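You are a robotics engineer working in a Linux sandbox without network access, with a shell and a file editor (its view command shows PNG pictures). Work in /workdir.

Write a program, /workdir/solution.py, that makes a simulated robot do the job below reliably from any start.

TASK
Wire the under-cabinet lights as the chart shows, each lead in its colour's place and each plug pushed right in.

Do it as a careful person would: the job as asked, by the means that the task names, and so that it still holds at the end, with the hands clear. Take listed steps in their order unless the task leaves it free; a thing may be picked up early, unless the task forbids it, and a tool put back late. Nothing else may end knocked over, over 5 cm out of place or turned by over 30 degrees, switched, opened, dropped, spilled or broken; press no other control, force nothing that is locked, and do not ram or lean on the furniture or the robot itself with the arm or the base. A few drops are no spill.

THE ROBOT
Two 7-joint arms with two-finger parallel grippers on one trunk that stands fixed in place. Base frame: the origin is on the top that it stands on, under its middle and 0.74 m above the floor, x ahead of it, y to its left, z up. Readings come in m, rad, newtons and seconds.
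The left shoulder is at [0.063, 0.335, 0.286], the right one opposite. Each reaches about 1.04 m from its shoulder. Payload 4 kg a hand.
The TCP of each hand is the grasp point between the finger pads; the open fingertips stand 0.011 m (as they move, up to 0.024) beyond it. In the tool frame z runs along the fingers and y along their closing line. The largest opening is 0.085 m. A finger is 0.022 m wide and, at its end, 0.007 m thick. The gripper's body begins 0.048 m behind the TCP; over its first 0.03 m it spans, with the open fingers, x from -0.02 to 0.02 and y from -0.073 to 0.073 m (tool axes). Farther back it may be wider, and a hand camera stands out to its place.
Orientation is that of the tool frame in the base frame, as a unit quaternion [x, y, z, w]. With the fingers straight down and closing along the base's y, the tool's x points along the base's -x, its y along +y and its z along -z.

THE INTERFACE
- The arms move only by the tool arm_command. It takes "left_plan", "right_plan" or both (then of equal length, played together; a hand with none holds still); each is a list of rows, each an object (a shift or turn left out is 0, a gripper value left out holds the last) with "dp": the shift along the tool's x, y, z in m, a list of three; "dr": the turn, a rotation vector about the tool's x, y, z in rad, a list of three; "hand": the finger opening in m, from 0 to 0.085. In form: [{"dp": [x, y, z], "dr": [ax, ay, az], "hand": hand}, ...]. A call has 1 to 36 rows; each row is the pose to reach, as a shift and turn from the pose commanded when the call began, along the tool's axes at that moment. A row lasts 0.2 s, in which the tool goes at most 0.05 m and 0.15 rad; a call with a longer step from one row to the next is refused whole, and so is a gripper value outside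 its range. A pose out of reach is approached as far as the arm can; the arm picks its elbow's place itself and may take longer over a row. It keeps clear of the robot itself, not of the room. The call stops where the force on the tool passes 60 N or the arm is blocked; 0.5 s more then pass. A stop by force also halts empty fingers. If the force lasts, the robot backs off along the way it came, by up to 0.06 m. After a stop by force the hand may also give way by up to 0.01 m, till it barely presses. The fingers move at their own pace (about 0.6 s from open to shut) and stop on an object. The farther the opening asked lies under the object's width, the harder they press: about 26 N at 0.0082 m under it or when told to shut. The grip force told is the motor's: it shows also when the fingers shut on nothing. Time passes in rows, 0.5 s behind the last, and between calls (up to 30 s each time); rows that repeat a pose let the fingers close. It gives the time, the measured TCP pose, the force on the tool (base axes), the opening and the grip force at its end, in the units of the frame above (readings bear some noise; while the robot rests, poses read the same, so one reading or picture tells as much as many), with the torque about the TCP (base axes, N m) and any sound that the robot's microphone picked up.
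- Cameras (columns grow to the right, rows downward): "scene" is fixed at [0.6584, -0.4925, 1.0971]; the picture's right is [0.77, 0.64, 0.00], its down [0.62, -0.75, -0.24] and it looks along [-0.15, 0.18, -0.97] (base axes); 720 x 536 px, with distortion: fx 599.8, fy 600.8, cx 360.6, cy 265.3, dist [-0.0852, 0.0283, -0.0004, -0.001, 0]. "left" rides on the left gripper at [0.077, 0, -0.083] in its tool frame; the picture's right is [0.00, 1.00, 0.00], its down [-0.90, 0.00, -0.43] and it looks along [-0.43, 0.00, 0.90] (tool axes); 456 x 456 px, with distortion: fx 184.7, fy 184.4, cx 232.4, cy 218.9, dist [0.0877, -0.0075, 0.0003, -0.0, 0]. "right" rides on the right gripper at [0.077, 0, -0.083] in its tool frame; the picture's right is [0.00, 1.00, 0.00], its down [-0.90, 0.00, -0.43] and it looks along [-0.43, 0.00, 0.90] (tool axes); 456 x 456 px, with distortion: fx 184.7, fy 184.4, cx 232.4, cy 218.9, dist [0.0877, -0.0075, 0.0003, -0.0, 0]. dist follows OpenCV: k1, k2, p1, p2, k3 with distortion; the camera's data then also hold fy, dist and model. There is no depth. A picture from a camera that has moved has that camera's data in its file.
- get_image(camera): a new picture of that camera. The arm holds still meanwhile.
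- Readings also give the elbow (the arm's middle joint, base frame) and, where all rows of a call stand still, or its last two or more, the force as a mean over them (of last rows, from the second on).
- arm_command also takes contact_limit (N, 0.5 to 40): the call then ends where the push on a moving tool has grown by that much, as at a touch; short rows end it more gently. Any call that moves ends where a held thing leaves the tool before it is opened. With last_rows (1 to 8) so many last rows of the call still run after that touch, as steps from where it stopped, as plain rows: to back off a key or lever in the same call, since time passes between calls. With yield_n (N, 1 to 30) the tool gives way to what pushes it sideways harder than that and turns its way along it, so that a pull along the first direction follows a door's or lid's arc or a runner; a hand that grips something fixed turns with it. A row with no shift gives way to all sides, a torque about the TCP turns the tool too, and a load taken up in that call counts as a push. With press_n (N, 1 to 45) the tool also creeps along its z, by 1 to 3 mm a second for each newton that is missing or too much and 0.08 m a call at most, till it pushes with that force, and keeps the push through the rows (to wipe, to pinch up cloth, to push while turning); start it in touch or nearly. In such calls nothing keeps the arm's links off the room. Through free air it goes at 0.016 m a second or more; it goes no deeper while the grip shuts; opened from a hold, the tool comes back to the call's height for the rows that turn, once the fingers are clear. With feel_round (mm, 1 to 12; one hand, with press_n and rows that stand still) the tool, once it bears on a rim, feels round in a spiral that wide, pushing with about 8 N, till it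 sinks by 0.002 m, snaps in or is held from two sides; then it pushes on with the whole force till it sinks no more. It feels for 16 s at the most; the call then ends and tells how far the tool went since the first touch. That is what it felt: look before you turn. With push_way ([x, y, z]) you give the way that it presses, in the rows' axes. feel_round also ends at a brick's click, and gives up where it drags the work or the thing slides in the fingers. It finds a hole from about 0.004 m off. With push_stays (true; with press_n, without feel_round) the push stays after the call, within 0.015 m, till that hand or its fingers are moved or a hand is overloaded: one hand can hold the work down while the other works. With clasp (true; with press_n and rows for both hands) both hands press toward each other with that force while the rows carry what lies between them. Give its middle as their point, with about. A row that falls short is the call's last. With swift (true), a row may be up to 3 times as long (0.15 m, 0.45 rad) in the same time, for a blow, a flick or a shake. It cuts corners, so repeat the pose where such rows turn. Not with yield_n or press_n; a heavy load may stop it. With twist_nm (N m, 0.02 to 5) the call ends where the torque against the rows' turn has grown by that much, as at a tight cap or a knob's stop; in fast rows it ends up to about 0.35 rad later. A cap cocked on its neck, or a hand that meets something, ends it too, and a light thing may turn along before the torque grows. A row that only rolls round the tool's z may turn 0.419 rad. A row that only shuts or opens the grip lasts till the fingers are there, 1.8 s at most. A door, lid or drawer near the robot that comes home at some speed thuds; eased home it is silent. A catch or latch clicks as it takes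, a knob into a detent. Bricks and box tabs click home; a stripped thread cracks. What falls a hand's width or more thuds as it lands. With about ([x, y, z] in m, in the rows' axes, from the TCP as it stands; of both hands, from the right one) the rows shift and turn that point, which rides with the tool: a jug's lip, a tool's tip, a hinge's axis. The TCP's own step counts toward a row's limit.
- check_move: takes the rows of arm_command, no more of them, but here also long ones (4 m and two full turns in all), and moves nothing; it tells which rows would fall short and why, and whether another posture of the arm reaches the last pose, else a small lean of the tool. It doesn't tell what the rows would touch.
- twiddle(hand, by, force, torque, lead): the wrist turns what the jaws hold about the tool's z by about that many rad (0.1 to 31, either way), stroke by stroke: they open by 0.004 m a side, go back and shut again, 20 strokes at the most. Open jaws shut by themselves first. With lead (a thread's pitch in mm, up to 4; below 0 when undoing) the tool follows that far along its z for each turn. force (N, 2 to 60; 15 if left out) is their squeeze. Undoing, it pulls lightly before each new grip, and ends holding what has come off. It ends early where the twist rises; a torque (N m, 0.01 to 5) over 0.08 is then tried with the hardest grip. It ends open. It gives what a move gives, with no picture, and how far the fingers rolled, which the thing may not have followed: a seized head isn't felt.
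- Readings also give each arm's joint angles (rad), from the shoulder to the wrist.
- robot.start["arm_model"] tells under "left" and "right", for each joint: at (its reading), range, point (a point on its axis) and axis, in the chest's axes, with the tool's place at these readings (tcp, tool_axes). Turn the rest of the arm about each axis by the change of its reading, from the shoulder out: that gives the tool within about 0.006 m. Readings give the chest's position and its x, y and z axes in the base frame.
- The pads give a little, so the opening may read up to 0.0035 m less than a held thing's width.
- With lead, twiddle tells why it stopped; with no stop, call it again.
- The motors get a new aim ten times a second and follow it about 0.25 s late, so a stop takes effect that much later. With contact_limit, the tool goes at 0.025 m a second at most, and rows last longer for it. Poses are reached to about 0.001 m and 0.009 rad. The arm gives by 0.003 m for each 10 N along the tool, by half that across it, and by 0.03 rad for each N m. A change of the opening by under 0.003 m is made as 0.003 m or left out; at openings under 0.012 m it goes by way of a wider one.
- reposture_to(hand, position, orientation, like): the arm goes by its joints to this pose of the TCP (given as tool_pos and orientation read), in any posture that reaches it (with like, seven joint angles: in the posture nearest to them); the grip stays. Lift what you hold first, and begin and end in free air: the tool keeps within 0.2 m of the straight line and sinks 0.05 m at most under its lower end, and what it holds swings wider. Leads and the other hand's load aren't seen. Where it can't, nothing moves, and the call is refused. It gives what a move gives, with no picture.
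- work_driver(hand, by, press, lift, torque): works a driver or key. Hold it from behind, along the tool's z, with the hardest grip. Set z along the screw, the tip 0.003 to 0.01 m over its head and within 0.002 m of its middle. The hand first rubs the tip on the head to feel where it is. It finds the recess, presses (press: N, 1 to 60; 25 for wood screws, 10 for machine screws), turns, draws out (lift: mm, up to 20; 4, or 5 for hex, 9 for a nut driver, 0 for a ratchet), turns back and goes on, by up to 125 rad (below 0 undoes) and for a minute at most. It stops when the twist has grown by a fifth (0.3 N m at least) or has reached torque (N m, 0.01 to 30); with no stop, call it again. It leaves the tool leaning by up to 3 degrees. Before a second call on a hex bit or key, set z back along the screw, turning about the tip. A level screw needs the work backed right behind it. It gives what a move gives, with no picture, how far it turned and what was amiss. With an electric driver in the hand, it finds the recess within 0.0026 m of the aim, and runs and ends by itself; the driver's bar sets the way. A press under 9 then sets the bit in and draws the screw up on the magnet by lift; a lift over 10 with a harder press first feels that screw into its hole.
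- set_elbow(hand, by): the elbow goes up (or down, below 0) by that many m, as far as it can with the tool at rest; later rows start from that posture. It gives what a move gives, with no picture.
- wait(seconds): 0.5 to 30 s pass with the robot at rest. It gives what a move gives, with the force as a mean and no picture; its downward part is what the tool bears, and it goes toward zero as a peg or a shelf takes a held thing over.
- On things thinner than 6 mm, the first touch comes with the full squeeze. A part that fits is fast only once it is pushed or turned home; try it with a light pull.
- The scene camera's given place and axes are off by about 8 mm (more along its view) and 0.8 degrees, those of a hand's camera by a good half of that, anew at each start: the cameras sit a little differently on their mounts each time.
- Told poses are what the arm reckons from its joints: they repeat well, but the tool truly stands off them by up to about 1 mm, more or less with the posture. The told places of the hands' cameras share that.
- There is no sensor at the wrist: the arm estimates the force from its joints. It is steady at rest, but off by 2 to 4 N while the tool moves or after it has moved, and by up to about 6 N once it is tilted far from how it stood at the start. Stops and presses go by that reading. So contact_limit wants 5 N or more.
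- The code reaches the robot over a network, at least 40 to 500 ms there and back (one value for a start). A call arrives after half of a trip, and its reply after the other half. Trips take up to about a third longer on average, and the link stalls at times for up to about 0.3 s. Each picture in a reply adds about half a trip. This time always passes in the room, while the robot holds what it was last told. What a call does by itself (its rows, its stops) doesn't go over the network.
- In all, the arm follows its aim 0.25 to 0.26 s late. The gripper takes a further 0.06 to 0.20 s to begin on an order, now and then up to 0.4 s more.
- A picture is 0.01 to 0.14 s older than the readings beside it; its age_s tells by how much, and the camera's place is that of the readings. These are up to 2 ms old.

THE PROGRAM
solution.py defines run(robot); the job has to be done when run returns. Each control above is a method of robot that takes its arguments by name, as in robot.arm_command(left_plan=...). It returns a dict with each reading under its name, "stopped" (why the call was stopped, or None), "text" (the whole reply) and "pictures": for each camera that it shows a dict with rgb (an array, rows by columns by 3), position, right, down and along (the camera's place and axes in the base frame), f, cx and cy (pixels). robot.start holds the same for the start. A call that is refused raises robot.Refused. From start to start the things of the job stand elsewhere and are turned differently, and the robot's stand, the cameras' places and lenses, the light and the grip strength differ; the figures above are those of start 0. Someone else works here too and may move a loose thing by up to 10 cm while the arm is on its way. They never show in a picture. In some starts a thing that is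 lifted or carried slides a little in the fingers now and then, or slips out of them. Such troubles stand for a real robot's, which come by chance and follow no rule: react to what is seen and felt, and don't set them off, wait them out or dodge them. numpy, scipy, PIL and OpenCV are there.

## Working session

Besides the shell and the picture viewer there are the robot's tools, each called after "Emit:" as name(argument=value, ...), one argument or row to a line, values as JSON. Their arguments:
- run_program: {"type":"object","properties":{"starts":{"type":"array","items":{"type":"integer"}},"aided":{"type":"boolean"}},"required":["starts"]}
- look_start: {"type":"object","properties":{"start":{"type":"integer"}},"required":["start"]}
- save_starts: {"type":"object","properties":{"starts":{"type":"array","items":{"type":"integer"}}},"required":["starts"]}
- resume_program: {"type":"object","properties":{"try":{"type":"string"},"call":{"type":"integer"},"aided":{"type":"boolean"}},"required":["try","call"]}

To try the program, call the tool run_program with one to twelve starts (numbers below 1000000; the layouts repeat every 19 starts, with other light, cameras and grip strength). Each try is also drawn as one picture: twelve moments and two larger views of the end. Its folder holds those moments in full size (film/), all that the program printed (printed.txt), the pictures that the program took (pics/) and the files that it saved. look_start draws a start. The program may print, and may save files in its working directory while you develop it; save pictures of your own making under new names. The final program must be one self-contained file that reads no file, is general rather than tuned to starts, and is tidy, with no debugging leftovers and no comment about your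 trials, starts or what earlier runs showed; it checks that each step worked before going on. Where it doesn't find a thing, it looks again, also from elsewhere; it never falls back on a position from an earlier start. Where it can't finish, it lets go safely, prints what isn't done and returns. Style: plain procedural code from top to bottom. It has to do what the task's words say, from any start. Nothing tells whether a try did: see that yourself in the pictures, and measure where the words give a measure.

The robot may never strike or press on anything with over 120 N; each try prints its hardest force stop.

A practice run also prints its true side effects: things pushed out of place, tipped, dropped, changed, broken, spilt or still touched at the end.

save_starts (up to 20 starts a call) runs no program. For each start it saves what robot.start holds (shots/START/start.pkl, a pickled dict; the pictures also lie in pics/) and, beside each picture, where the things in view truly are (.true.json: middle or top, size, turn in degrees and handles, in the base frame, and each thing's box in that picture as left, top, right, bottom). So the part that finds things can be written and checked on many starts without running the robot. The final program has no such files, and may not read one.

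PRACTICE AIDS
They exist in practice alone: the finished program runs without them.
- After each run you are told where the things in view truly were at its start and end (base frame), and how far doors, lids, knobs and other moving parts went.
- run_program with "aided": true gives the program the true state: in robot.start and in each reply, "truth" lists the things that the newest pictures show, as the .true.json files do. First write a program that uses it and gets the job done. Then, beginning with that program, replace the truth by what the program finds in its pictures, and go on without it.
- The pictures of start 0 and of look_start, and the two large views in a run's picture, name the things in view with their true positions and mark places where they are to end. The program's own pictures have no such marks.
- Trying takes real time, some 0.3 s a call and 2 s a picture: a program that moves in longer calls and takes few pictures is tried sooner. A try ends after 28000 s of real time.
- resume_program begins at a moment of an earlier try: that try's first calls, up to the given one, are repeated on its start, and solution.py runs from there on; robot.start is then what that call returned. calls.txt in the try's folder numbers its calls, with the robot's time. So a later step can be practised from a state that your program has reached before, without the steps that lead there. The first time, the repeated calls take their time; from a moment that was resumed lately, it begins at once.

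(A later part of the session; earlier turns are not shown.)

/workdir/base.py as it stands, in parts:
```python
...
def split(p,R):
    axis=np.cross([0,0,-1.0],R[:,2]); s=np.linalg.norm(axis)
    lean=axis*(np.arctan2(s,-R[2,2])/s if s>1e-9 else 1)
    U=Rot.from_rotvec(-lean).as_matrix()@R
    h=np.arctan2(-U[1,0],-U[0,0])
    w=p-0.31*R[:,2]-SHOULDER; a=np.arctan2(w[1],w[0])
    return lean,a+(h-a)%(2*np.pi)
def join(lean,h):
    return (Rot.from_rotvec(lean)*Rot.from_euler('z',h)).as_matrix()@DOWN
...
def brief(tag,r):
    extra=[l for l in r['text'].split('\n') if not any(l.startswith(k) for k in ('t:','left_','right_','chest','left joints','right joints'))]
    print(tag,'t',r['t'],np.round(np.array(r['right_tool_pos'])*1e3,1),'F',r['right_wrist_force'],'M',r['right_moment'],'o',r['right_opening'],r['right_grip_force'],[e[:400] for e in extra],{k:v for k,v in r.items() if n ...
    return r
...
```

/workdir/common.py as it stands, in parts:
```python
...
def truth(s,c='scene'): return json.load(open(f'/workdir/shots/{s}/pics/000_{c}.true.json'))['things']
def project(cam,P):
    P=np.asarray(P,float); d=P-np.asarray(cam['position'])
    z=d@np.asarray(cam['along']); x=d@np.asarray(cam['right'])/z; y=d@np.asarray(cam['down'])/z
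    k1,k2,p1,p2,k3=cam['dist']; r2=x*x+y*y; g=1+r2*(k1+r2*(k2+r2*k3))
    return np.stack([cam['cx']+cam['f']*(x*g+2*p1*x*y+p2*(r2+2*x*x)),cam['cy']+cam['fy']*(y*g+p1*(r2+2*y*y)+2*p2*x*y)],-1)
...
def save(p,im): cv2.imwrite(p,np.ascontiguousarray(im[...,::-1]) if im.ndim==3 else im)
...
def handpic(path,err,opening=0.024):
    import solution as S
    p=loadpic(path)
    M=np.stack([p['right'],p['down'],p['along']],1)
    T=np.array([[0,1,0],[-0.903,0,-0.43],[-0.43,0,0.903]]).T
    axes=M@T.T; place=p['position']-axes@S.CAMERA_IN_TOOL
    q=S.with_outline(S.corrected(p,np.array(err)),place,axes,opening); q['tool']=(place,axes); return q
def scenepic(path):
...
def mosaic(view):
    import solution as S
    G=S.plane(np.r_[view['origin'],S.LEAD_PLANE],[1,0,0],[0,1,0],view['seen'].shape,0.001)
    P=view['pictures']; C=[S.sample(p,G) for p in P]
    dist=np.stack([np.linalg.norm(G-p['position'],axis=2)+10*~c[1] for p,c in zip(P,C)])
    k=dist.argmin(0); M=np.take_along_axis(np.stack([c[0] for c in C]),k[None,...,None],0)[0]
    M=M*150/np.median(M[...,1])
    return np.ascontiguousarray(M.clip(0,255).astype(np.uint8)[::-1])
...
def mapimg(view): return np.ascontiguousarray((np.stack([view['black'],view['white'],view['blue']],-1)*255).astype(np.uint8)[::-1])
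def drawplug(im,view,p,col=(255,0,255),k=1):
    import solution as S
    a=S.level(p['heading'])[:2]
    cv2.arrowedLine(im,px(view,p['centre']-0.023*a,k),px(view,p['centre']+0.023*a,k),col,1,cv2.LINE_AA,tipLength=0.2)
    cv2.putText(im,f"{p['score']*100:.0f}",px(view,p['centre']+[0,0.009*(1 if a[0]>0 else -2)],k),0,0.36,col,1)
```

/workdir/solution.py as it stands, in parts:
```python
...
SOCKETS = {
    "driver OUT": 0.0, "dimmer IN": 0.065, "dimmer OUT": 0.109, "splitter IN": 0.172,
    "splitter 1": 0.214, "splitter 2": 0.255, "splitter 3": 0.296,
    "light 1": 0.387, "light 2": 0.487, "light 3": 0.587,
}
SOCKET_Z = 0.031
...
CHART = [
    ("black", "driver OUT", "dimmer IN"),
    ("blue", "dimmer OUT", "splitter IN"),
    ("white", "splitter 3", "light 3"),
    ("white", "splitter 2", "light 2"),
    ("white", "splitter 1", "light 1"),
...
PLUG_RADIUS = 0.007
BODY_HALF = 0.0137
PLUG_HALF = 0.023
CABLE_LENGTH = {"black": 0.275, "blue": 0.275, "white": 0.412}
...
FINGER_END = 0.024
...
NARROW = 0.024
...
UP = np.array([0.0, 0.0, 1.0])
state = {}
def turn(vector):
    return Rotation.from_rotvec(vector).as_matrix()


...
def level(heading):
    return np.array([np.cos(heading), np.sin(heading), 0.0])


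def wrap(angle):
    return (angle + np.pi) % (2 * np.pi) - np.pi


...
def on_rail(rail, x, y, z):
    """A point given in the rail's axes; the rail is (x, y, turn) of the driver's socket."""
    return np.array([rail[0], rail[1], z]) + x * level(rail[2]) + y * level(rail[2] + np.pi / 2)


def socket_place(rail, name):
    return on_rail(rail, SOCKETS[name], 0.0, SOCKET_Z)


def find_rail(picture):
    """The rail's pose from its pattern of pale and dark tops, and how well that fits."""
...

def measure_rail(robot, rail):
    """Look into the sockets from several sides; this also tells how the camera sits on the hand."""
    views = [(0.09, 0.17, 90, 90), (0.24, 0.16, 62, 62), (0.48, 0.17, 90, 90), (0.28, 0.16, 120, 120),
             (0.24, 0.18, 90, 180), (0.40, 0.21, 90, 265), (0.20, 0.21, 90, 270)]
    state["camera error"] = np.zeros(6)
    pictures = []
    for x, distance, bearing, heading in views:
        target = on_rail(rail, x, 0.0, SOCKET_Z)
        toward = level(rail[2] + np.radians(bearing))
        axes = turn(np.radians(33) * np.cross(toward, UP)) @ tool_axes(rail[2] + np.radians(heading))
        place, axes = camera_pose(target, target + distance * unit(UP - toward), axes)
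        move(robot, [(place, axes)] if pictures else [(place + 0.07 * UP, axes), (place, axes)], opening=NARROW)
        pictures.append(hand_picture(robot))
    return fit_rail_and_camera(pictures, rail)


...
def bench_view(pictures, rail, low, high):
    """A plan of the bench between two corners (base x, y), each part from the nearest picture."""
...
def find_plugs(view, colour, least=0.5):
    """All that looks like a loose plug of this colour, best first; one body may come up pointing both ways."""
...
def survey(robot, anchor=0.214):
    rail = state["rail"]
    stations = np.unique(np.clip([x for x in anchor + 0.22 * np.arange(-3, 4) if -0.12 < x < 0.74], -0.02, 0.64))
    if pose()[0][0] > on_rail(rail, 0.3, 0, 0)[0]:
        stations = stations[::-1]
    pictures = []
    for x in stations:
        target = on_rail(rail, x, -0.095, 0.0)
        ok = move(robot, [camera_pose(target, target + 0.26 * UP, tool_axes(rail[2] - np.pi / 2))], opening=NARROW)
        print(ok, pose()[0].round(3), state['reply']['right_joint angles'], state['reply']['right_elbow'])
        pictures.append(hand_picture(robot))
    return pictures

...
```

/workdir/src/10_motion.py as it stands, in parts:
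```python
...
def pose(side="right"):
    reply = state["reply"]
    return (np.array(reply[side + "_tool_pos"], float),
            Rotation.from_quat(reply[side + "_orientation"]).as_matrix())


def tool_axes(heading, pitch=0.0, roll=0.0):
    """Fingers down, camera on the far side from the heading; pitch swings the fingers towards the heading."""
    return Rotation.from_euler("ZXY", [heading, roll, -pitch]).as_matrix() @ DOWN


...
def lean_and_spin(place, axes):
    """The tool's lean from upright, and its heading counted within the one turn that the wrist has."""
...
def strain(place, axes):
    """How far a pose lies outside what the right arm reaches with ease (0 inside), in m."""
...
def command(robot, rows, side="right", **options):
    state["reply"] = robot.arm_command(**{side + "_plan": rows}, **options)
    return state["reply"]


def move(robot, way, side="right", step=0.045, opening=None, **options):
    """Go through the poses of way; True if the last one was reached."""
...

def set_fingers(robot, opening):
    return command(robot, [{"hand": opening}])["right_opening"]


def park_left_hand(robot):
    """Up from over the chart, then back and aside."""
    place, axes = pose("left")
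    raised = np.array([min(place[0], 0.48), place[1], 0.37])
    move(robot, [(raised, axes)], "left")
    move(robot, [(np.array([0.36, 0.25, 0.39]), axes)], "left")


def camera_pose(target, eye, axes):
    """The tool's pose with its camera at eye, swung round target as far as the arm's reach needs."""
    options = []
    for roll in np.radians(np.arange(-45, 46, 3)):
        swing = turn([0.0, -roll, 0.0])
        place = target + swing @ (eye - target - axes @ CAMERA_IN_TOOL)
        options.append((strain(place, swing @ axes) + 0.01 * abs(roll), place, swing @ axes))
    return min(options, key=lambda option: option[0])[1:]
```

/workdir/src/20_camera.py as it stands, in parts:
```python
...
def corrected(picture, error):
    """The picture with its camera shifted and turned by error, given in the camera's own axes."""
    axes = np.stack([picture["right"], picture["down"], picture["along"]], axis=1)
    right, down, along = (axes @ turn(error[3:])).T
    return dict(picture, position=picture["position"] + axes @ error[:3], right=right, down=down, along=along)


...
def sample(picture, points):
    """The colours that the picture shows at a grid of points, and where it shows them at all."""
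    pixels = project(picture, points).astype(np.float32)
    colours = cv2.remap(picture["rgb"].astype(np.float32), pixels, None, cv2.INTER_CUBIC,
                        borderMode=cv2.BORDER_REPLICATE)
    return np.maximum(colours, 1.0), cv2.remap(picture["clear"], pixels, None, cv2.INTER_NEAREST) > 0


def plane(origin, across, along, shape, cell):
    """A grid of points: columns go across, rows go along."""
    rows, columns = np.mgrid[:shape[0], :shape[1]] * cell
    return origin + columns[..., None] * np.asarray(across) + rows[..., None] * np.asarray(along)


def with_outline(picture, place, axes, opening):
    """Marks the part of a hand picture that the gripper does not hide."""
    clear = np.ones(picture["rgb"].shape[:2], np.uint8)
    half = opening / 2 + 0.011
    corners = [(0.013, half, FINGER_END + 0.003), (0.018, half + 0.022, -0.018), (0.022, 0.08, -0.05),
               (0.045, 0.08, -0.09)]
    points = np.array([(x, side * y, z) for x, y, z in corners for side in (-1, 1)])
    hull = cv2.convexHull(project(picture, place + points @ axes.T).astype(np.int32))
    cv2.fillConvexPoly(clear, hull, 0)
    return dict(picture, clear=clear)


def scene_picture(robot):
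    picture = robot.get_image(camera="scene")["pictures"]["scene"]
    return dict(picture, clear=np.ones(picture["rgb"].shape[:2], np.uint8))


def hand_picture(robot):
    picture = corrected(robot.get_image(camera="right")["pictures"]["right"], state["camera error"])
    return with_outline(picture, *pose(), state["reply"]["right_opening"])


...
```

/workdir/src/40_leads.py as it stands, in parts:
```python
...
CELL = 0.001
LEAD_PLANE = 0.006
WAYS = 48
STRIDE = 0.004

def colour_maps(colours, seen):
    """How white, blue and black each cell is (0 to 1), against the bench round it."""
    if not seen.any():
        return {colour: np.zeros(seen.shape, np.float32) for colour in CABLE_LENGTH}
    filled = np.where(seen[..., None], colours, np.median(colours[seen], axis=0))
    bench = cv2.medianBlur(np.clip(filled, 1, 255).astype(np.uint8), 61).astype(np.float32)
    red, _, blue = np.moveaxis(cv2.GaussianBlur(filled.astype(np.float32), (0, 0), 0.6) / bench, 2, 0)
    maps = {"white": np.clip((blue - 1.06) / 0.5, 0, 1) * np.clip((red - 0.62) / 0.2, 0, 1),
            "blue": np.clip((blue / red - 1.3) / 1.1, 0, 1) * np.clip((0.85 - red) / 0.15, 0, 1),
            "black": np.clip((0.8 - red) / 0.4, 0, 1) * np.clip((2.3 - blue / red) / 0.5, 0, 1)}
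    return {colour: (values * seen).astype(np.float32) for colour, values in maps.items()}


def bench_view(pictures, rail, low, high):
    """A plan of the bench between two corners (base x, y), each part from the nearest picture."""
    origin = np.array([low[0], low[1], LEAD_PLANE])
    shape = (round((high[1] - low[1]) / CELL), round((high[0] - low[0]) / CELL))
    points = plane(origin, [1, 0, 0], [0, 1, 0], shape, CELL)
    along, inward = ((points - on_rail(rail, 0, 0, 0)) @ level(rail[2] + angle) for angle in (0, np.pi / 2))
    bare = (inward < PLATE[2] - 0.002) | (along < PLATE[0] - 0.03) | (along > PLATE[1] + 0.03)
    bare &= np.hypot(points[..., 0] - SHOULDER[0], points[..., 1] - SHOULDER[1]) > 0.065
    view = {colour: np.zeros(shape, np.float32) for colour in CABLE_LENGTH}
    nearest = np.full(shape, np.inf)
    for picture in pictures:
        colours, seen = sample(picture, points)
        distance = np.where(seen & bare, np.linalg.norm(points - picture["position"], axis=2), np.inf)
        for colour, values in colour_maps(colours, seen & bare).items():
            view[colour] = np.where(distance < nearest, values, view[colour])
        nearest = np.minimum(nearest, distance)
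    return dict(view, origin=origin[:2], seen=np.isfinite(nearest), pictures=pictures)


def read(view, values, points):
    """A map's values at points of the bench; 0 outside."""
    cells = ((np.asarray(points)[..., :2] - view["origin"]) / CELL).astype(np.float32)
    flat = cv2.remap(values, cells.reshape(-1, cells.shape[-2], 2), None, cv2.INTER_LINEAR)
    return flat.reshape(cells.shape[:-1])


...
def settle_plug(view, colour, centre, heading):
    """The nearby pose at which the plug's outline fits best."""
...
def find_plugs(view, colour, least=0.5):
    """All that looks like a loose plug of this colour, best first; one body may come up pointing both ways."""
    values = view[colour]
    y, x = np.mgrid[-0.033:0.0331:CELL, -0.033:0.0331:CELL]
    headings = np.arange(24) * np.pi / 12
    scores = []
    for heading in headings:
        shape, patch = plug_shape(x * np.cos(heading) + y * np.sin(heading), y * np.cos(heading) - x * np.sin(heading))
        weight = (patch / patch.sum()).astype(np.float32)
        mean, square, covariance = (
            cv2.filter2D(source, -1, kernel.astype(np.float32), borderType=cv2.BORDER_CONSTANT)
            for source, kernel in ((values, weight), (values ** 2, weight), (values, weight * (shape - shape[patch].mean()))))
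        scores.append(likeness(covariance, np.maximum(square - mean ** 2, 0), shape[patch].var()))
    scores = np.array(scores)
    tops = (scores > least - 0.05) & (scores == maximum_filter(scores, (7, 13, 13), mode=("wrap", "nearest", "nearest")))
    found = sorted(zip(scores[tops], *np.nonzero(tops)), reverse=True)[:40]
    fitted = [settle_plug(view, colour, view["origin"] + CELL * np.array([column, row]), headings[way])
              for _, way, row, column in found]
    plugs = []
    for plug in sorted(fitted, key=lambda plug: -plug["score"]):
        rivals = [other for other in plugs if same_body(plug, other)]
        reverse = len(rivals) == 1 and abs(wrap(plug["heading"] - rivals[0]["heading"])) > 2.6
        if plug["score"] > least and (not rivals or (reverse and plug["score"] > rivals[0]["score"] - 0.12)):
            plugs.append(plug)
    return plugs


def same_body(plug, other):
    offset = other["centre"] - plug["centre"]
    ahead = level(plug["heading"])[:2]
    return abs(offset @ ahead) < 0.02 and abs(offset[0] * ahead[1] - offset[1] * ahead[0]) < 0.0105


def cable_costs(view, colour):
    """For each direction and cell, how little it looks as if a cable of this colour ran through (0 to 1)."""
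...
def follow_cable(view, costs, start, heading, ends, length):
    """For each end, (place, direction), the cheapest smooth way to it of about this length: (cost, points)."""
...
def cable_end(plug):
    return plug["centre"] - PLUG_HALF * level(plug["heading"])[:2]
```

View /workdir/runs/008_start7/film.png

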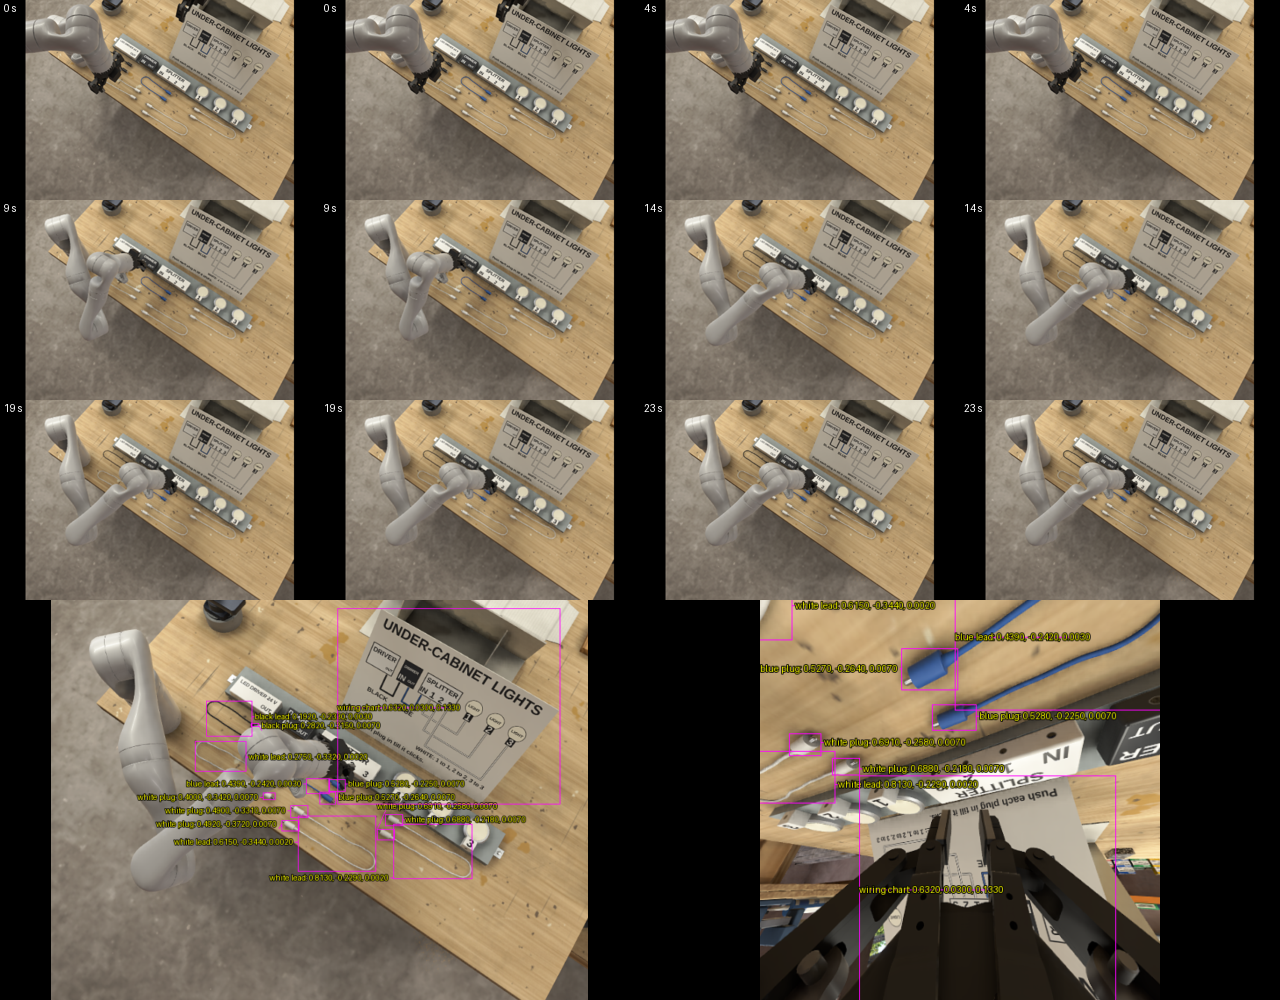

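```bash
cd /workdir; cat >> common.py <<'E'
def runcal(d):
    for l in open(d+'/printed.txt'):
        if l.startswith('CAL'):
            a=re.findall(r'\[[^\]]*\]',l); return np.array(eval(a[0])),np.array(eval(a[1]))
def rightpics(d): return sorted(glob.glob(d+'/pics/*right.png'))
E
cat > t_det.py <<'E'
from common import *
import solution as S, time
out=[]
for d in sorted(glob.glob('runs/008*')):
    if d.endswith('t7'): continue
    r,e=runcal(d); t=time.time()
    P=[handpic(x,e) for x in rightpics(d)[-4:]]
    v=S.bench_view(P,r,r[:2]+[-0.2,-0.24],r[:2]+[0.72,0.0])
    im=mosaic(v); m=mapimg(v)
    T=[t for t in truth(int(d.split('start')[1])) if 'plug' in t['name']]
    for c in S.CABLE_LENGTH:
        pl=S.find_plugs(v,c)
        for p in pl: drawplug(im,v,p)
        er=[min(np.linalg.norm(p['centre']-t['centre'][:2]) for t in T)*1e3 for p in pl]
        print(d,c,[(round(float(p['score']),2),round(float(x),1)) for p,x in zip(pl,er)])
    out.append(np.hstack([im,m]))
save('v/a.png',np.vstack(out[:4])); save('v/b.png',np.vstack(out[4:]))
E
python3 t_det.py
```

```text
runs/008_start1 black [(0.91, 1.5), (0.91, 1.4), (0.58, 74.7), (0.58, 75.7), (0.53, 191.7), (0.51, 194.4)]
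runs/008_start1 blue [(0.94, 1.0), (0.94, 1.2)]
runs/008_start1 white [(0.91, 2.0), (0.9, 1.1), (0.9, 0.6), (0.89, 2.4), (0.89, 2.3), (0.84, 1.9), (0.8, 1.2), (0.79, 1.4), (0.78, 1.4), (0.7, 65.5), (0.68, 65.2), (0.51, 26.7), (0.51, 30.9)]
runs/008_start10 black [(0.91, 1.9), (0.91, 1.9), (0.6, 231.0), (0.58, 233.1), (0.57, 30.9), (0.57, 30.9)]
runs/008_start10 blue [(0.95, 2.8), (0.94, 2.8)]
runs/008_start10 white [(0.92, 2.5), (0.92, 4.2), (0.92, 3.3), (0.9, 2.3), (0.89, 4.4), (0.88, 3.4), (0.83, 1.6), (0.81, 2.6), (0.8, 2.6), (0.78, 5.0), (0.77, 3.8), (0.7, 38.8), (0.69, 40.0), (0.56, 19.3), (0.54, 18.6), (0.5, 159.4)]
runs/008_start14 black [(0.93, 0.6), (0.92, 1.3), (0.82, 2.1), (0.81, 1.0), (0.62, 51.4), (0.6, 56.9), (0.57, 46.4), (0.56, 47.1), (0.54, 36.1), (0.53, 154.3), (0.53, 154.9), (0.52, 33.6), (0.51, 35.7)]
runs/008_start14 blue [(0.92, 1.2), (0.92, 0.8)]
runs/008_start14 white [(0.94, 2.9), (0.94, 0.7), (0.93, 2.2), (0.91, 1.0), (0.9, 0.4), (0.86, 0.6), (0.84, 0.7), (0.83, 1.3), (0.82, 2.1), (0.81, 0.7), (0.8, 0.8), (0.78, 0.8), (0.68, 26.5), (0.66, 72.1), (0.64, 69.3), (0.64, 29.1), (0.55, 78.8), (0.5, 43.7)]
runs/008_start17 black [(0.87, 0.2), (0.85, 0.6), (0.54, 51.5), (0.53, 50.6)]
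runs/008_start17 blue [(0.93, 1.3), (0.93, 1.5)]
runs/008_start17 white [(0.91, 1.2), (0.91, 1.6), (0.91, 1.9), (0.9, 0.7), (0.9, 0.3), (0.9, 1.8), (0.82, 1.9), (0.81, 1.1), (0.8, 1.0), (0.8, 1.3), (0.57, 54.0), (0.56, 23.7), (0.55, 44.1), (0.53, 45.3), (0.51, 19.9)]
runs/008_start3 black [(0.89, 0.1), (0.86, 1.1), (0.54, 203.5), (0.53, 38.4), (0.52, 70.0), (0.52, 38.8), (0.52, 68.7), (0.5, 212.9)]
runs/008_start3 blue [(0.94, 0.9), (0.93, 0.5)]
runs/008_start3 white [(0.91, 1.0), (0.9, 1.5), (0.9, 1.1), (0.9, 0.8), (0.89, 1.3), (0.86, 2.9), (0.8, 0.4), (0.8, 0.2), (0.8, 1.4), (0.79, 1.8), (0.74, 3.4), (0.67, 105.3), (0.63, 105.7), (0.56, 33.9), (0.55, 27.8)]
runs/008_start4 black [(0.93, 0.4), (0.93, 0.7), (0.81, 0.6), (0.81, 0.1), (0.55, 26.0), (0.54, 25.8), (0.53, 233.9), (0.51, 235.3)]
runs/008_start4 blue [(0.94, 0.5), (0.94, 0.1)]
runs/008_start4 white [(0.92, 1.6), (0.91, 2.0), (0.91, 2.3), (0.89, 2.5), (0.85, 1.6), (0.84, 1.2), (0.82, 1.3), (0.81, 0.6), (0.75, 2.9), (0.74, 1.8), (0.7, 59.8), (0.69, 59.4), (0.53, 147.0)]
runs/008_start8 black [(0.9, 1.0), (0.85, 1.4), (0.78, 2.0), (0.75, 2.8), (0.57, 36.5), (0.56, 36.0), (0.55, 8.5), (0.54, 181.2), (0.54, 178.9), (0.53, 22.3), (0.51, 60.2), (0.51, 39.9), (0.51, 58.7), (0.51, 9.0), (0.5, 39.6)]
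runs/008_start8 blue [(0.94, 2.3), (0.93, 2.2)]
runs/008_start8 white [(0.92, 1.3), (0.92, 1.8), (0.91, 1.2), (0.91, 3.0), (0.87, 2.5), (0.85, 2.4), (0.81, 2.3), (0.8, 2.4), (0.8, 2.0), (0.8, 2.2), (0.79, 1.1), (0.75, 3.1), (0.68, 68.1), (0.66, 65.2), (0.54, 28.5), (0.54, 101.2), (0.52, 27.3), (0.51, 121.0), (0.51, 148.6)]
```

View /workdir/v/a.png

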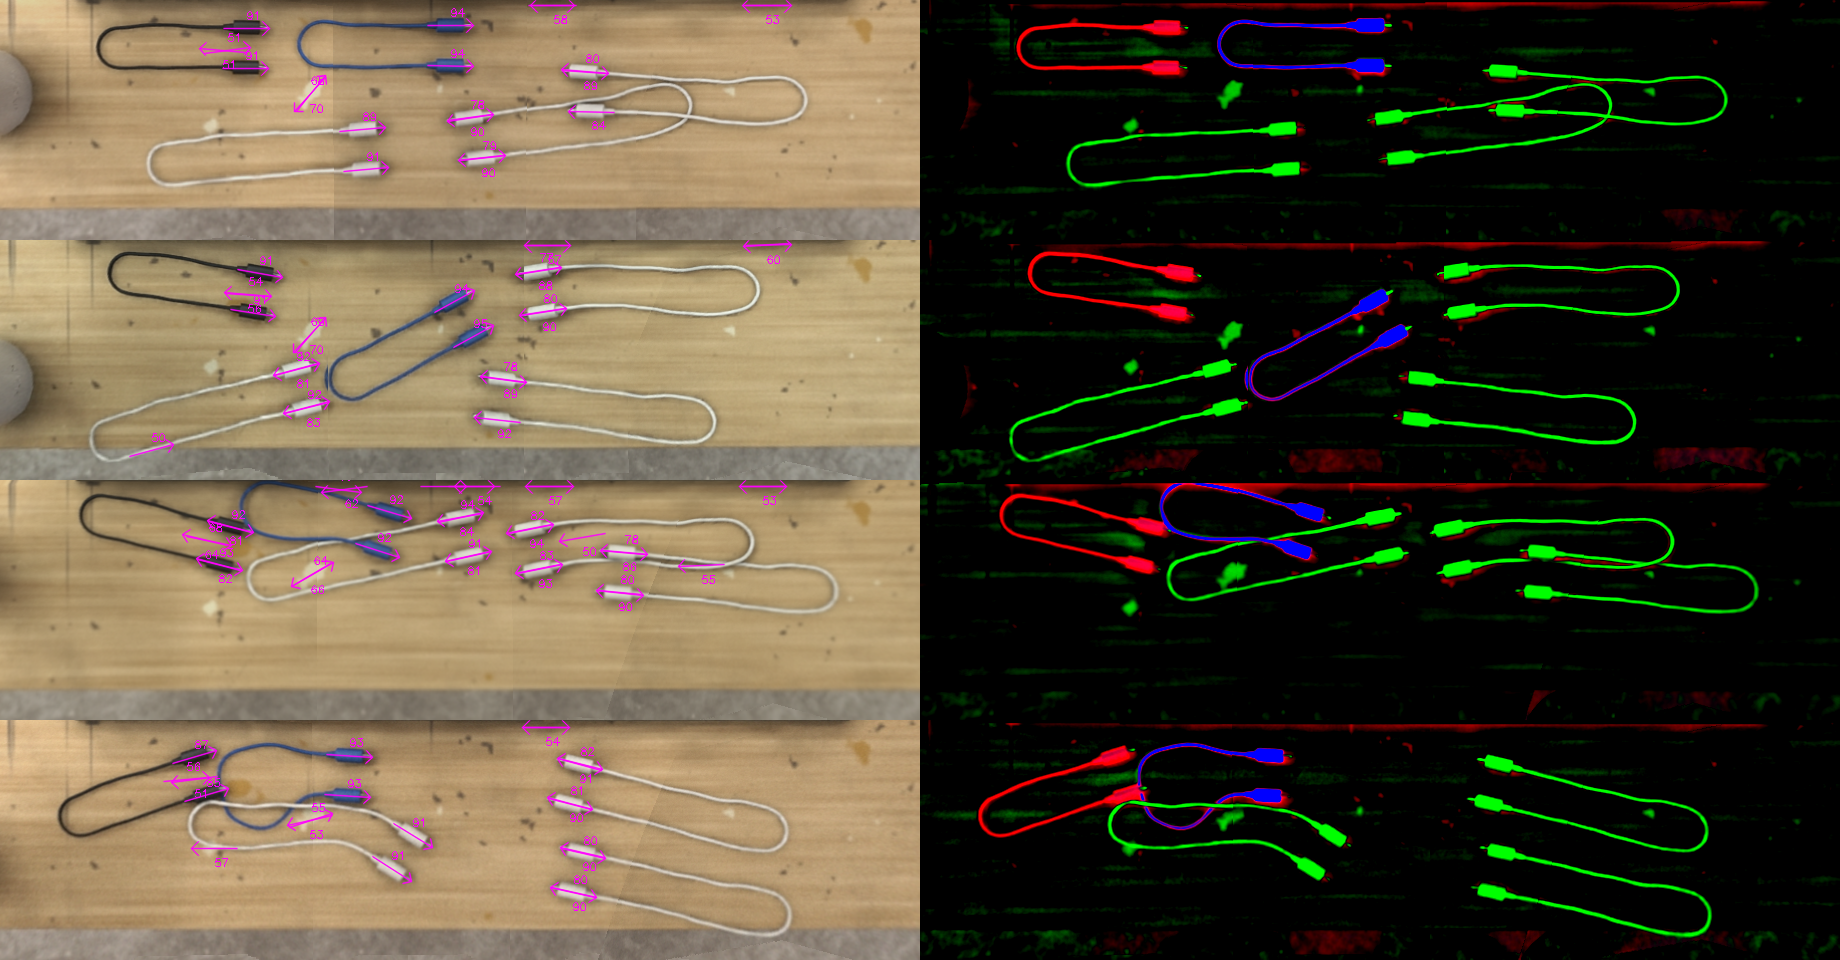

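```bash
cd /workdir; python3 - <<'E'
def sub(path, old, new):
    s=open(path).read(); assert old in s, (path, old); open(path,'w').write(s.replace(old,new))
sub('src/40_leads.py','''    return {colour: (values * seen).astype(np.float32) for colour, values in maps.items()}
''','''    maps["black"] *= 1 - cv2.dilate((maps["blue"] > 0.5).astype(np.uint8), np.ones((3, 3), np.uint8))
    return {colour: (values * seen).astype(np.float32) for colour, values in maps.items()}
''')
sub('src/40_leads.py','''        if plug["score"] > least and (not rivals or (reverse and plug["score"] > rivals[0]["score"] - 0.12)):
            plugs.append(plug)
''','''        if plug["score"] > least and (not rivals or (reverse and plug["score"] > rivals[0]["score"] - 0.12)):
            plugs.append(dict(plug, reversed=reverse))
''')
sub('src/20_camera.py','''def with_outline(picture, place, axes, opening):
    """Marks the part of a hand picture that the gripper does not hide."""
    clear = np.ones(picture["rgb"].shape[:2], np.uint8)
''','''def without(picture, points):
    """The picture with the outline of these points marked as hidden."""
    clear = picture["clear"].copy()
    cv2.fillConvexPoly(clear, cv2.convexHull(np.rint(project(picture, points)).astype(np.int32)), 0)
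    return dict(picture, clear=clear)


def without_gripper(picture, place, axes, opening):
''')
sub('src/20_camera.py','''    hull = cv2.convexHull(project(picture, place + points @ axes.T).astype(np.int32))
    cv2.fillConvexPoly(clear, hull, 0)
    return dict(picture, clear=clear)


def scene_picture(robot):
    picture = robot.get_image(camera="scene")["pictures"]["scene"]
''','''    return without(picture, place + points @ axes.T)


def take_picture(robot, camera):
    picture = robot.get_image(camera=camera)["pictures"][camera]
''')
sub('src/20_camera.py','''corrected(robot.get_image(camera="right")["pictures"]["right"], state["camera error"])
    return with_outline(''','''corrected(take_picture(robot, "right"), state["camera error"])
    return without_gripper(''')
sub('common.py',"q=S.with_outline(S.corrected(p,np.array(err)),place,axes,opening)","p['clear']=np.ones(p['rgb'].shape[:2],np.uint8); q=S.without_gripper(S.corrected(p,np.array(err)),place,axes,opening)")
sub('src/10_motion.py','''def camera_pose(''','''def ready_right_hand(robot):
    """Into the posture from which the wrist can turn to every plug."""
    orientation = Rotation.from_matrix(tool_axes(np.pi / 2)).as_quat().tolist()
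    state["reply"] = robot.reposture_to(hand="right", position=[0.45, -0.50, 0.32], orientation=orientation,
                                        like=[-0.4, 0.3, 0.0, 1.5, 0.0, 1.35, -1.15])
    state["aim"]["right"] = None


def raise_elbow(robot):
    if abs(state["reply"]["right_joint angles"][2]) > 0.4:
        state["reply"] = robot.set_elbow(hand="right", by=0.15)


def camera_pose(''')
sub('src/40_leads.py','''    view = {colour: np.zeros(shape, np.float32) for colour in CABLE_LENGTH}
    nearest = np.full(shape, np.inf)
    for picture in pictures:
''','''    view = {colour: np.zeros(shape, np.float32) for colour in CABLE_LENGTH}
    nearest = np.full(shape, np.inf)
    for picture in pictures:
        for name in state["seated"]:
            picture = without(picture, [on_rail(rail, SOCKETS[name] + x, y, SOCKET_Z + z)
                                        for x in (-0.008, 0.008) for y in (0.0, -0.03) for z in (-0.005, 0.006)])
''')
E
cat >> src/40_leads.py <<'E'
def seated_plug(view, name, colour):
    """A plug in its socket, where the plan shows it: it stands higher than the bench."""
    centre = socket_place(state["rail"], name) - BODY_HALF * level(state["rail"][2] + np.pi / 2)
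    eye = min((picture["position"] for picture in view["pictures"]), key=lambda eye: np.linalg.norm(eye - centre))
    end = centre - PLUG_HALF * level(state["rail"][2] + np.pi / 2)
    end = eye + (end - eye) * (eye[2] - LEAD_PLANE) / (eye[2] - end[2])
    heading = state["rail"][2] + np.pi / 2
    return {"colour": colour, "centre": (end + PLUG_HALF * level(heading))[:2], "heading": heading, "score": 0.9,
            "reversed": False, "socket": name}


def find_leads(view, colour, count, socket=None):
    """The likeliest set of up to count leads, as (cost, plug, plug, cable); with socket, one starts there."""
    plugs = ([seated_plug(view, socket, colour)] if socket else []) + find_plugs(view, colour)[:16]
    costs = cable_costs(view, colour)
    links = []
    for index, plug in enumerate(plugs):
        others = [other for other in plugs[index + 1:] if not same_body(plug, other)]
        if plug["reversed"] or plug["score"] < 0.7 or not others:
            continue
        ways = follow_cable(view, costs, cable_end(plug), plug["heading"] + np.pi,
                            [(cable_end(other), other["heading"]) for other in others], CABLE_LENGTH[colour])
        links += [(cost + 40 * (1.8 - plug["score"] - other["score"]), plug, other, cable)
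                  for other, (cost, cable) in zip(others, ways)]
    return best_set(sorted((link for link in links if link[0] < MISSING), key=lambda link: link[0]), count)[1]


def best_set(links, count):
    """The cheapest choice of count links that share no plug; a lead left out has its cost, too."""
    best = (MISSING * count, [])
    for index, link in enumerate(links):
        if count == 0 or count * link[0] >= best[0]:
            break
        rest = [other for other in links[index + 1:]
                if not any(same_body(mine, theirs) for mine in link[1:3] for theirs in other[1:3])]
        cost, chosen = best_set(rest, count - 1)
        if link[0] + cost < best[0]:
            best = (link[0] + cost, [link] + chosen)
    return best


E
sed -i 's/^STRIDE = 0.004/STRIDE = 0.004\nMISSING = 50.0/' src/40_leads.py
cat > src/50_handle.py <<'E'
# ---------------------------------------------------------------- taking a plug and pushing it in

HOVER_Z = 0.09
CARRY_Z = 0.058


def grip_axes(heading, hold, roll):
    return tool_axes(heading, hold["pitch"], roll) @ turn(UP * hold["flip"])


def holding(hold, centre, heading, roll):
    """The tool's pose that has the held plug's middle at centre."""
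    axes = grip_axes(heading, hold, roll)
    return centre - axes @ hold["offset"], axes


def socket_roll(hold, socket):
    """The roll about the plug that lets the arm reach the socket, and the strain that is left."""
    rail = state["rail"]
    options = [(sum(strain(*holding(hold, on_rail(rail, SOCKETS[socket], y, SOCKET_Z), rail[2] + np.pi / 2, roll))
                    for y in (-0.05, 0.0)) + 0.01 * abs(roll), roll) for roll in np.radians(np.arange(-40, 41, 2.5))]
    return min(options)[::-1]


def plan_hold(plug, socket, clearance):
    """How to take a lying plug so that the arm also reaches its socket; the fingertips stay clearance over the bench."""
    centre = np.r_[plug["centre"], PLUG_RADIUS]
    options = []
    for flip in (0.0, np.pi):
        for pitch in np.radians([-10, 0, 5, 10, 15, 20, 25, 30]):
            for roll in np.radians([0, -5, 5, -10, 10, -15, 15]):
                lowest = (FINGER_END * np.cos(pitch) * np.cos(roll) + 0.011 * abs(np.sin(pitch))
                          + 0.017 * abs(np.sin(roll)))
                depth = (clearance + lowest - PLUG_RADIUS) / (np.cos(pitch) * np.cos(roll))
                hold = {"flip": flip, "pitch": pitch, "roll": roll}
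                axes = grip_axes(plug["heading"], hold, roll)
                hold["offset"] = depth * UP + axes.T @ (0.0025 * level(plug["heading"]))
                options.append((strain(*holding(hold, centre, plug["heading"], roll)) + 0.03 * abs(pitch - 0.05)
                                + 0.08 * abs(roll), hold))
    best = (np.inf, None)
    for cost, hold in sorted(options, key=lambda option: option[0]):
        if cost > best[0]:
            break
        roll, left = socket_roll(hold, socket)
        rail = state["rail"]
        start = lean_and_spin(*holding(hold, centre, plug["heading"], hold["roll"]))[1]
        end = lean_and_spin(*holding(hold, socket_place(rail, socket), rail[2] + np.pi / 2, roll))[1]
        best = min(best, (cost + left + 0.02 * abs(end - start), hold), key=lambda option: option[0])
    return best[1]


def look_closely(robot, plug, hold):
    """The plug as seen from just above, with the plan of the bench round it; None if it is no longer there."""
    centre = np.r_[plug["centre"], 0.0]
    axes = grip_axes(plug["heading"], hold, hold["roll"])
    place = centre - HOVER_Z * axes[:, 2] / -axes[2, 2] - 0.035 * axes[:, 0]
    place[2] = HOVER_Z
    move(robot, [(place + 0.04 * UP, axes), (place, axes)], opening=NARROW)
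    view = bench_view([hand_picture(robot)], state["rail"], centre[:2] - 0.08, centre[:2] + 0.08)
    fits = [settle_plug(view, plug["colour"], centre + offset * level(plug["heading"] + np.pi / 2), plug["heading"])
            for offset in (0.0, -0.005, 0.005)]
    fit = max(fits, key=lambda fit: fit["score"])
    same = np.linalg.norm(fit["centre"] - plug["centre"]) < 0.012 and abs(wrap(fit["heading"] - plug["heading"])) < 0.4
    return (fit if same and fit["score"] > min(0.7, plug["score"] - 0.12) else None), view


def holds_plug():
    return 0.0115 < state["reply"]["right_opening"] < 0.0155


def pick_up(robot, plug, socket):
    """Take the plug off the bench; returns how it is held, or None."""
    plug, view = look_closely(robot, plug, plan_hold(plug, socket, 0.0015))
    if plug is None:
        return None
    hold = plan_hold(plug, socket, 0.0015)
    place, axes = holding(hold, np.r_[plug["centre"], PLUG_RADIUS], plug["heading"], hold["roll"])
    move(robot, [(place + 0.045 * UP, axes), (place + 0.02 * UP, axes)], step=0.025)
    move(robot, [(place, axes)], step=0.005, contact_limit=12)
    set_fingers(robot, 0.0)
    if holds_plug():
        move(robot, [(place + (CARRY_Z - PLUG_RADIUS) * UP, axes)], step=0.02)
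    if holds_plug():
        return hold
    let_go(robot)
    return None


def let_go(robot):
    set_fingers(robot, NARROW)
    place, axes = pose()
    clear = place - 0.03 * axes[:, 2]
    move(robot, [(clear, axes), (np.r_[clear[:2], max(clear[2], HOVER_Z + 0.02)], axes)], step=0.025)


def push_in(robot, hold, socket):
    """Carry the held plug to its socket and push till it clicks."""
    rail = state["rail"]
    roll = socket_roll(hold, socket)[0]

    def at(out, z=SOCKET_Z):
        return holding(hold, on_rail(rail, SOCKETS[socket], -out, z), rail[2] + np.pi / 2, roll)

    move(robot, [at(0.05, CARRY_Z)], step=0.02)
    move(robot, [at(0.04), at(PLUG_HALF + 0.005)], step=0.01)
    if not holds_plug():
        return False
    way = at(0.0)[1].T @ level(rail[2] + np.pi / 2)
    reply = command(robot, [{}] * 8, press_n=28, feel_round=5, push_way=way.tolist())
    state["aim"]["right"] = None
    return "snap" in str(reply.get("heard"))


def put_down(robot, hold, socket):
    """Lay the held plug on the bench in front of its socket."""
    rail = state["rail"]
    place, axes = pose()
    move(robot, [(place - 0.03 * level(rail[2] + np.pi / 2), axes)], step=0.01)
    move(robot, [holding(hold, on_rail(rail, SOCKETS[socket], -0.06, PLUG_RADIUS + 0.004), rail[2] + np.pi / 2, 0.0)],
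         step=0.01, contact_limit=10)


E
cat > src/90_run.py <<'E'
# ---------------------------------------------------------------- the job

def survey(robot, anchor):
    """A plan of the bench in front of the rail; one of its pictures is taken right over the socket anchor."""
    rail = state["rail"]
    stations = np.unique(np.clip([x for x in SOCKETS[anchor] + 0.22 * np.arange(-3, 4) if -0.12 < x < 0.74], -0.02, 0.64))
    if pose()[0][0] > on_rail(rail, 0.3, 0, 0)[0]:
        stations = stations[::-1]
    pictures = []
    for x in stations:
        target = on_rail(rail, x, -0.095, 0.0)
        move(robot, [camera_pose(target, target + 0.26 * UP, tool_axes(rail[2] - np.pi / 2))], opening=NARROW)
        if len(pictures) == 1:
            raise_elbow(robot)
        pictures.append(hand_picture(robot))
    return bench_view(pictures, rail, rail[:2] + [-0.22, -0.26], rail[:2] + [0.78, 0.02])


def first_move(lead, left_socket, right_socket):
    """The plug to start with and its socket: turning that one to the rail opens the lead's loop."""
    _, one, other, _ = lead
    ahead = level(one["heading"]) + level(other["heading"])
    if np.cross(ahead, np.r_[one["centre"] - other["centre"], 0.0])[2] < 0:
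        one, other = other, one
    return (one, left_socket) if ahead[0] > 0 else (other, right_socket)


def next_move(robot, colour, left_socket, right_socket):
    """The plug to take next for this line of the chart, and its socket; None if it is not found."""
    seated = [name for name in (left_socket, right_socket) if name in state["seated"]]
    view = survey(robot, seated[0] if seated else left_socket)
    count = sum(shade == colour and not {left, right} <= state["seated"] for shade, left, right in CHART)
    leads = find_leads(view, colour, count, *seated)
    if seated:
        socket = right_socket if seated[0] == left_socket else left_socket
        return next(((lead[2], socket) for lead in leads if "socket" in lead[1]), None)
    moves = [first_move(lead, left_socket, right_socket) for lead in leads]
    return min(moves, key=lambda m: np.linalg.norm(m[0]["centre"] - socket_place(state["rail"], m[1])[:2]), default=None)


def run(robot):
    state.update(reply=robot.start, aim={}, seated=set())
    park_left_hand(robot)
    ready_right_hand(robot)
    rail, score = find_rail(take_picture(robot, "scene"))
    state["rail"], state["camera error"], good = measure_rail(robot, rail)
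    for colour, left_socket, right_socket in CHART:
        for _ in range(5):
            if {left_socket, right_socket} <= state["seated"]:
                break
            job = next_move(robot, colour, left_socket, right_socket)
            hold = job and pick_up(robot, *job)
            if hold:
                if push_in(robot, hold, job[1]):
                    state["seated"].add(job[1])
                elif holds_plug():
                    put_down(robot, hold, job[1])
                let_go(robot)
    survey(robot, "splitter 2")
    print("not plugged in:", [name for name in SOCKETS if name not in state["seated"]])
E
cat > dbg.py <<'E'


# ======== development logging (not part of the final program)
import time as _time, sys as _sys
_log = open("log.txt", "w") if "solution" not in _sys.argv[0] and _sys.argv[0] not in ("-c", "-", "") and not _sys.argv[0].startswith("t_") else None
_n = {"call": 0, "view": 0}
def _p(*a):
    if _log: print(*a, file=_log, flush=True)
def _r(x, k=1000): return np.round(np.asarray(x, float) * k, 1).tolist()
class _Robot:
    def __init__(self, robot): self._r = robot
    def __getattr__(self, name):
        f = getattr(self._r, name)
        if not callable(f) or name == "Refused": return f
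        def g(**kw):
            r = f(**kw); _n["call"] += 1
            if r.get("truth"): _n["truth"] = r["truth"]
            if name != "get_image":
                extra = [l for l in r["text"].split("\n") if l and not l.startswith(("t:", "left_", "right_", "chest", "truth"))]
                fr = _sys._getframe(1)
                while fr.f_code.co_name in ("command", "move", "set_fingers") or fr.f_code.co_name.startswith("_"): fr = fr.f_back
                _p(f"  #{_n['call']} t={r['t']:.0f} {fr.f_code.co_name}", _r(r["right_tool_pos"]), "F", r["right_wrist_force"], "o", r["right_opening"], "q3", r["right_joint angles"][2], *[e[:220] for e in extra])
            return r
        return g
def _mosaic(view, k=1):
    G = plane(np.r_[view["origin"], LEAD_PLANE], [1, 0, 0], [0, 1, 0], (view["seen"].shape[0] * k, view["seen"].shape[1] * k), CELL / k)
    P = view["pictures"]; C = [sample(p, G) for p in P]
    d = np.stack([np.linalg.norm(G - p["position"], axis=2) + 10 * ~c[1] for p, c in zip(P, C)])
    M = np.take_along_axis(np.stack([c[0] for c in C]), d.argmin(0)[None, ..., None], 0)[0]
    return np.ascontiguousarray((M * 150 / np.median(M[..., 1])).clip(0, 255).astype(np.uint8)[::-1])
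def _px(view, p, k=1):
    c = (np.asarray(p)[:2] - view["origin"]) / CELL
    return int(round(c[0] * k)), int(round(view["seen"].shape[0] * k - 1 - c[1] * k))
def _arrow(im, view, p, k=1, col=(255, 0, 255)):
    a = level(p["heading"])[:2]
    cv2.arrowedLine(im, _px(view, p["centre"] - 0.023 * a, k), _px(view, p["centre"] + 0.023 * a, k), col, 1, cv2.LINE_AA, tipLength=0.2)
def _save(name, im, text):
    _n["view"] += 1
    cv2.putText(im, f"#{_n['call']} " + text, (3, im.shape[0] - 5), 0, 0.4, (255, 255, 0), 1)
    cv2.imwrite(f"v{_n['view']:02d}_{name}.jpg", im[..., ::-1], [1, 92])
def _keep(view):
    import pickle
    pics = [{k: (cv2.imencode(".png", v)[1] if k in ("rgb", "clear") else v) for k, v in p.items()} for p in view["pictures"]]
    pickle.dump((pics, view["origin"], view["seen"].shape, {k: v for k, v in state.items() if k != "reply"}, _n["call"]), open(f"v{_n['view']:02d}.pkl", "wb"))
def _wrap(name):
    def deco(after):
        f = globals().get(name)
        if f is None or not _log: return
        def _g(*a, **kw):
            t = _time.process_time(); out = f(*a, **kw); after(out, _time.process_time() - t, *a, **kw); return out
        globals()[name] = _g
    return deco
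@_wrap("measure_rail")
def _a(out, dt, *a): _p("CAL", out[0].round(5).tolist(), out[1].round(5).tolist(), out[2])
@_wrap("find_leads")
def _a(out, dt, view, colour, count, socket=None):
    im = _mosaic(view)
    for cost, a, b, cable in out:
        for q in cable[::2]: cv2.circle(im, _px(view, q), 0, (255, 0, 0), 1)
        _arrow(im, view, a); _arrow(im, view, b)
    text = f"{colour} {count} {socket} " + " ".join(f"{l[0]:.0f}({l[1]['score']:.2f},{l[2]['score']:.2f})" for l in out)
    _save("survey", im, text); _keep(view); _p("LEADS", _n["view"], text, f"{dt:.1f}s")
@_wrap("look_closely")
def _a(out, dt, robot, plug, hold):
    fit, view = out; im = _mosaic(view, 2)
    _arrow(im, view, plug, 2, (0, 255, 255))
    if fit: _arrow(im, view, fit, 2)
    text = f"{fit['score']:.2f}" if fit else "gone"
    _save("close", im, text); _keep(view)
    near = [t for t in _n.get("truth", []) if "plug" in t["name"]]
    err = min((np.array(t["centre"]) - np.r_[fit["centre"], 0.007] for t in near), key=np.linalg.norm) if fit and near else []
    _p("CLOSE", _n["view"], text, _r(plug["centre"]), round(np.degrees(plug["heading"])), fit and _r(fit["centre"] - plug["centre"]), "err", _r(err),
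       "flip/pitch/roll", np.degrees([hold["flip"], hold["pitch"], hold["roll"]]).round().tolist())
@_wrap("pick_up")
def _a(out, dt, robot, plug, socket): _p("PICK", socket, bool(out)); _n["s"] = _n.get("s", "") + ("" if out else "p")
@_wrap("push_in")
def _a(out, dt, robot, hold, socket): _p("PUSH", socket, out, _r(socket_place(state["rail"], socket))); _n["s"] = _n.get("s", "") + ("+" if out else "x")
@_wrap("next_move")
def _a(out, dt, *a): _n["s"] = _n.get("s", "") + ("" if out else "?")
_run = run
def run(robot):
    global survey
    _survey = survey
    def survey(*a, **k):
        _n["last"] = _survey(*a, **k); return _n["last"]
    try: _run(_Robot(robot))
    finally:
        if "last" in _n: _save("survey", _mosaic(_n["last"]), "last"); _keep(_n["last"])
        print("STEPS", _n.get("s")); _p("STEPS", _n.get("s"))
E
cat > build.sh <<'E'
#!/bin/bash
cd /workdir && cat src/*.py "$@" > solution.py && python3 -c "import solution"
E
./build.sh dbg.py; cat > t_1.py <<'E'
from common import *
import solution as S, time
d='runs/008_start14'
r,e=runcal(d); S.state.update(rail=r,seated=set())
P=[handpic(x,e) for x in rightpics(d)[-4:]]
v=S.bench_view(P,r,r[:2]+[-0.22,-0.26],r[:2]+[0.78,0.02])
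for c,n,(a,b) in (('black',1,S.CHART[0][1:]),('blue',1,S.CHART[1][1:]),('white',3,S.CHART[2][1:])):
    t=time.time(); L=S.find_leads(v,c,n); print(time.time()-t)
    for l in L:
        t=time.time(); p,s=S.first_move(l,a,b); h=S.plan_hold(p,s,0.0015)
        print(round(l[0],1),p['centre'].round(3),np.degrees(p['heading']).round(),s,h,np.degrees(S.socket_roll(h,s)[0]),time.time()-t)
E
python3 t_1.py
```

```text
3.1954801082611084
2.9 [ 0.357 -0.283] -15.0 driver OUT {'flip': 3.141592653589793, 'pitch': np.float64(0.0), 'roll': np.float64(0.0), 'offset': array([2.50000000e-03, 3.07726749e-19, 1.85000000e-02])} 2.5 0.21792054176330566
2.286104440689087
4.2 [ 0.516 -0.268] -17.0 dimmer OUT {'flip': 3.141592653589793, 'pitch': np.float64(0.08726646259971647), 'roll': np.float64(0.0), 'offset': array([2.49048675e-03, 1.35370734e-19, 1.96592555e-02])} 0.0 0.47125911712646484
8.563753604888916
4.4 [ 0.656 -0.285] -170.0 light 3 {'flip': 0.0, 'pitch': np.float64(0.08726646259971647), 'roll': np.float64(0.0), 'offset': array([-2.49048675e-03,  4.27868037e-20,  1.96592555e-02])} -29.999999999999996 0.19177937507629395
6.9 [ 0.587 -0.273] 12.0 splitter 3 {'flip': 3.141592653589793, 'pitch': np.float64(0.08726646259971647), 'roll': np.float64(0.0), 'offset': array([2.49048675e-03, 3.54705707e-19, 1.96592555e-02])} 0.0 0.24330830574035645
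9.2 [ 0.75  -0.309] 175.0 light 3 {'flip': 0.0, 'pitch': np.float64(0.0), 'roll': np.float64(0.0), 'offset': array([-2.50000000e-03,  2.99900894e-20,  1.85000000e-02])} -29.999999999999996 0.09730029106140137
```

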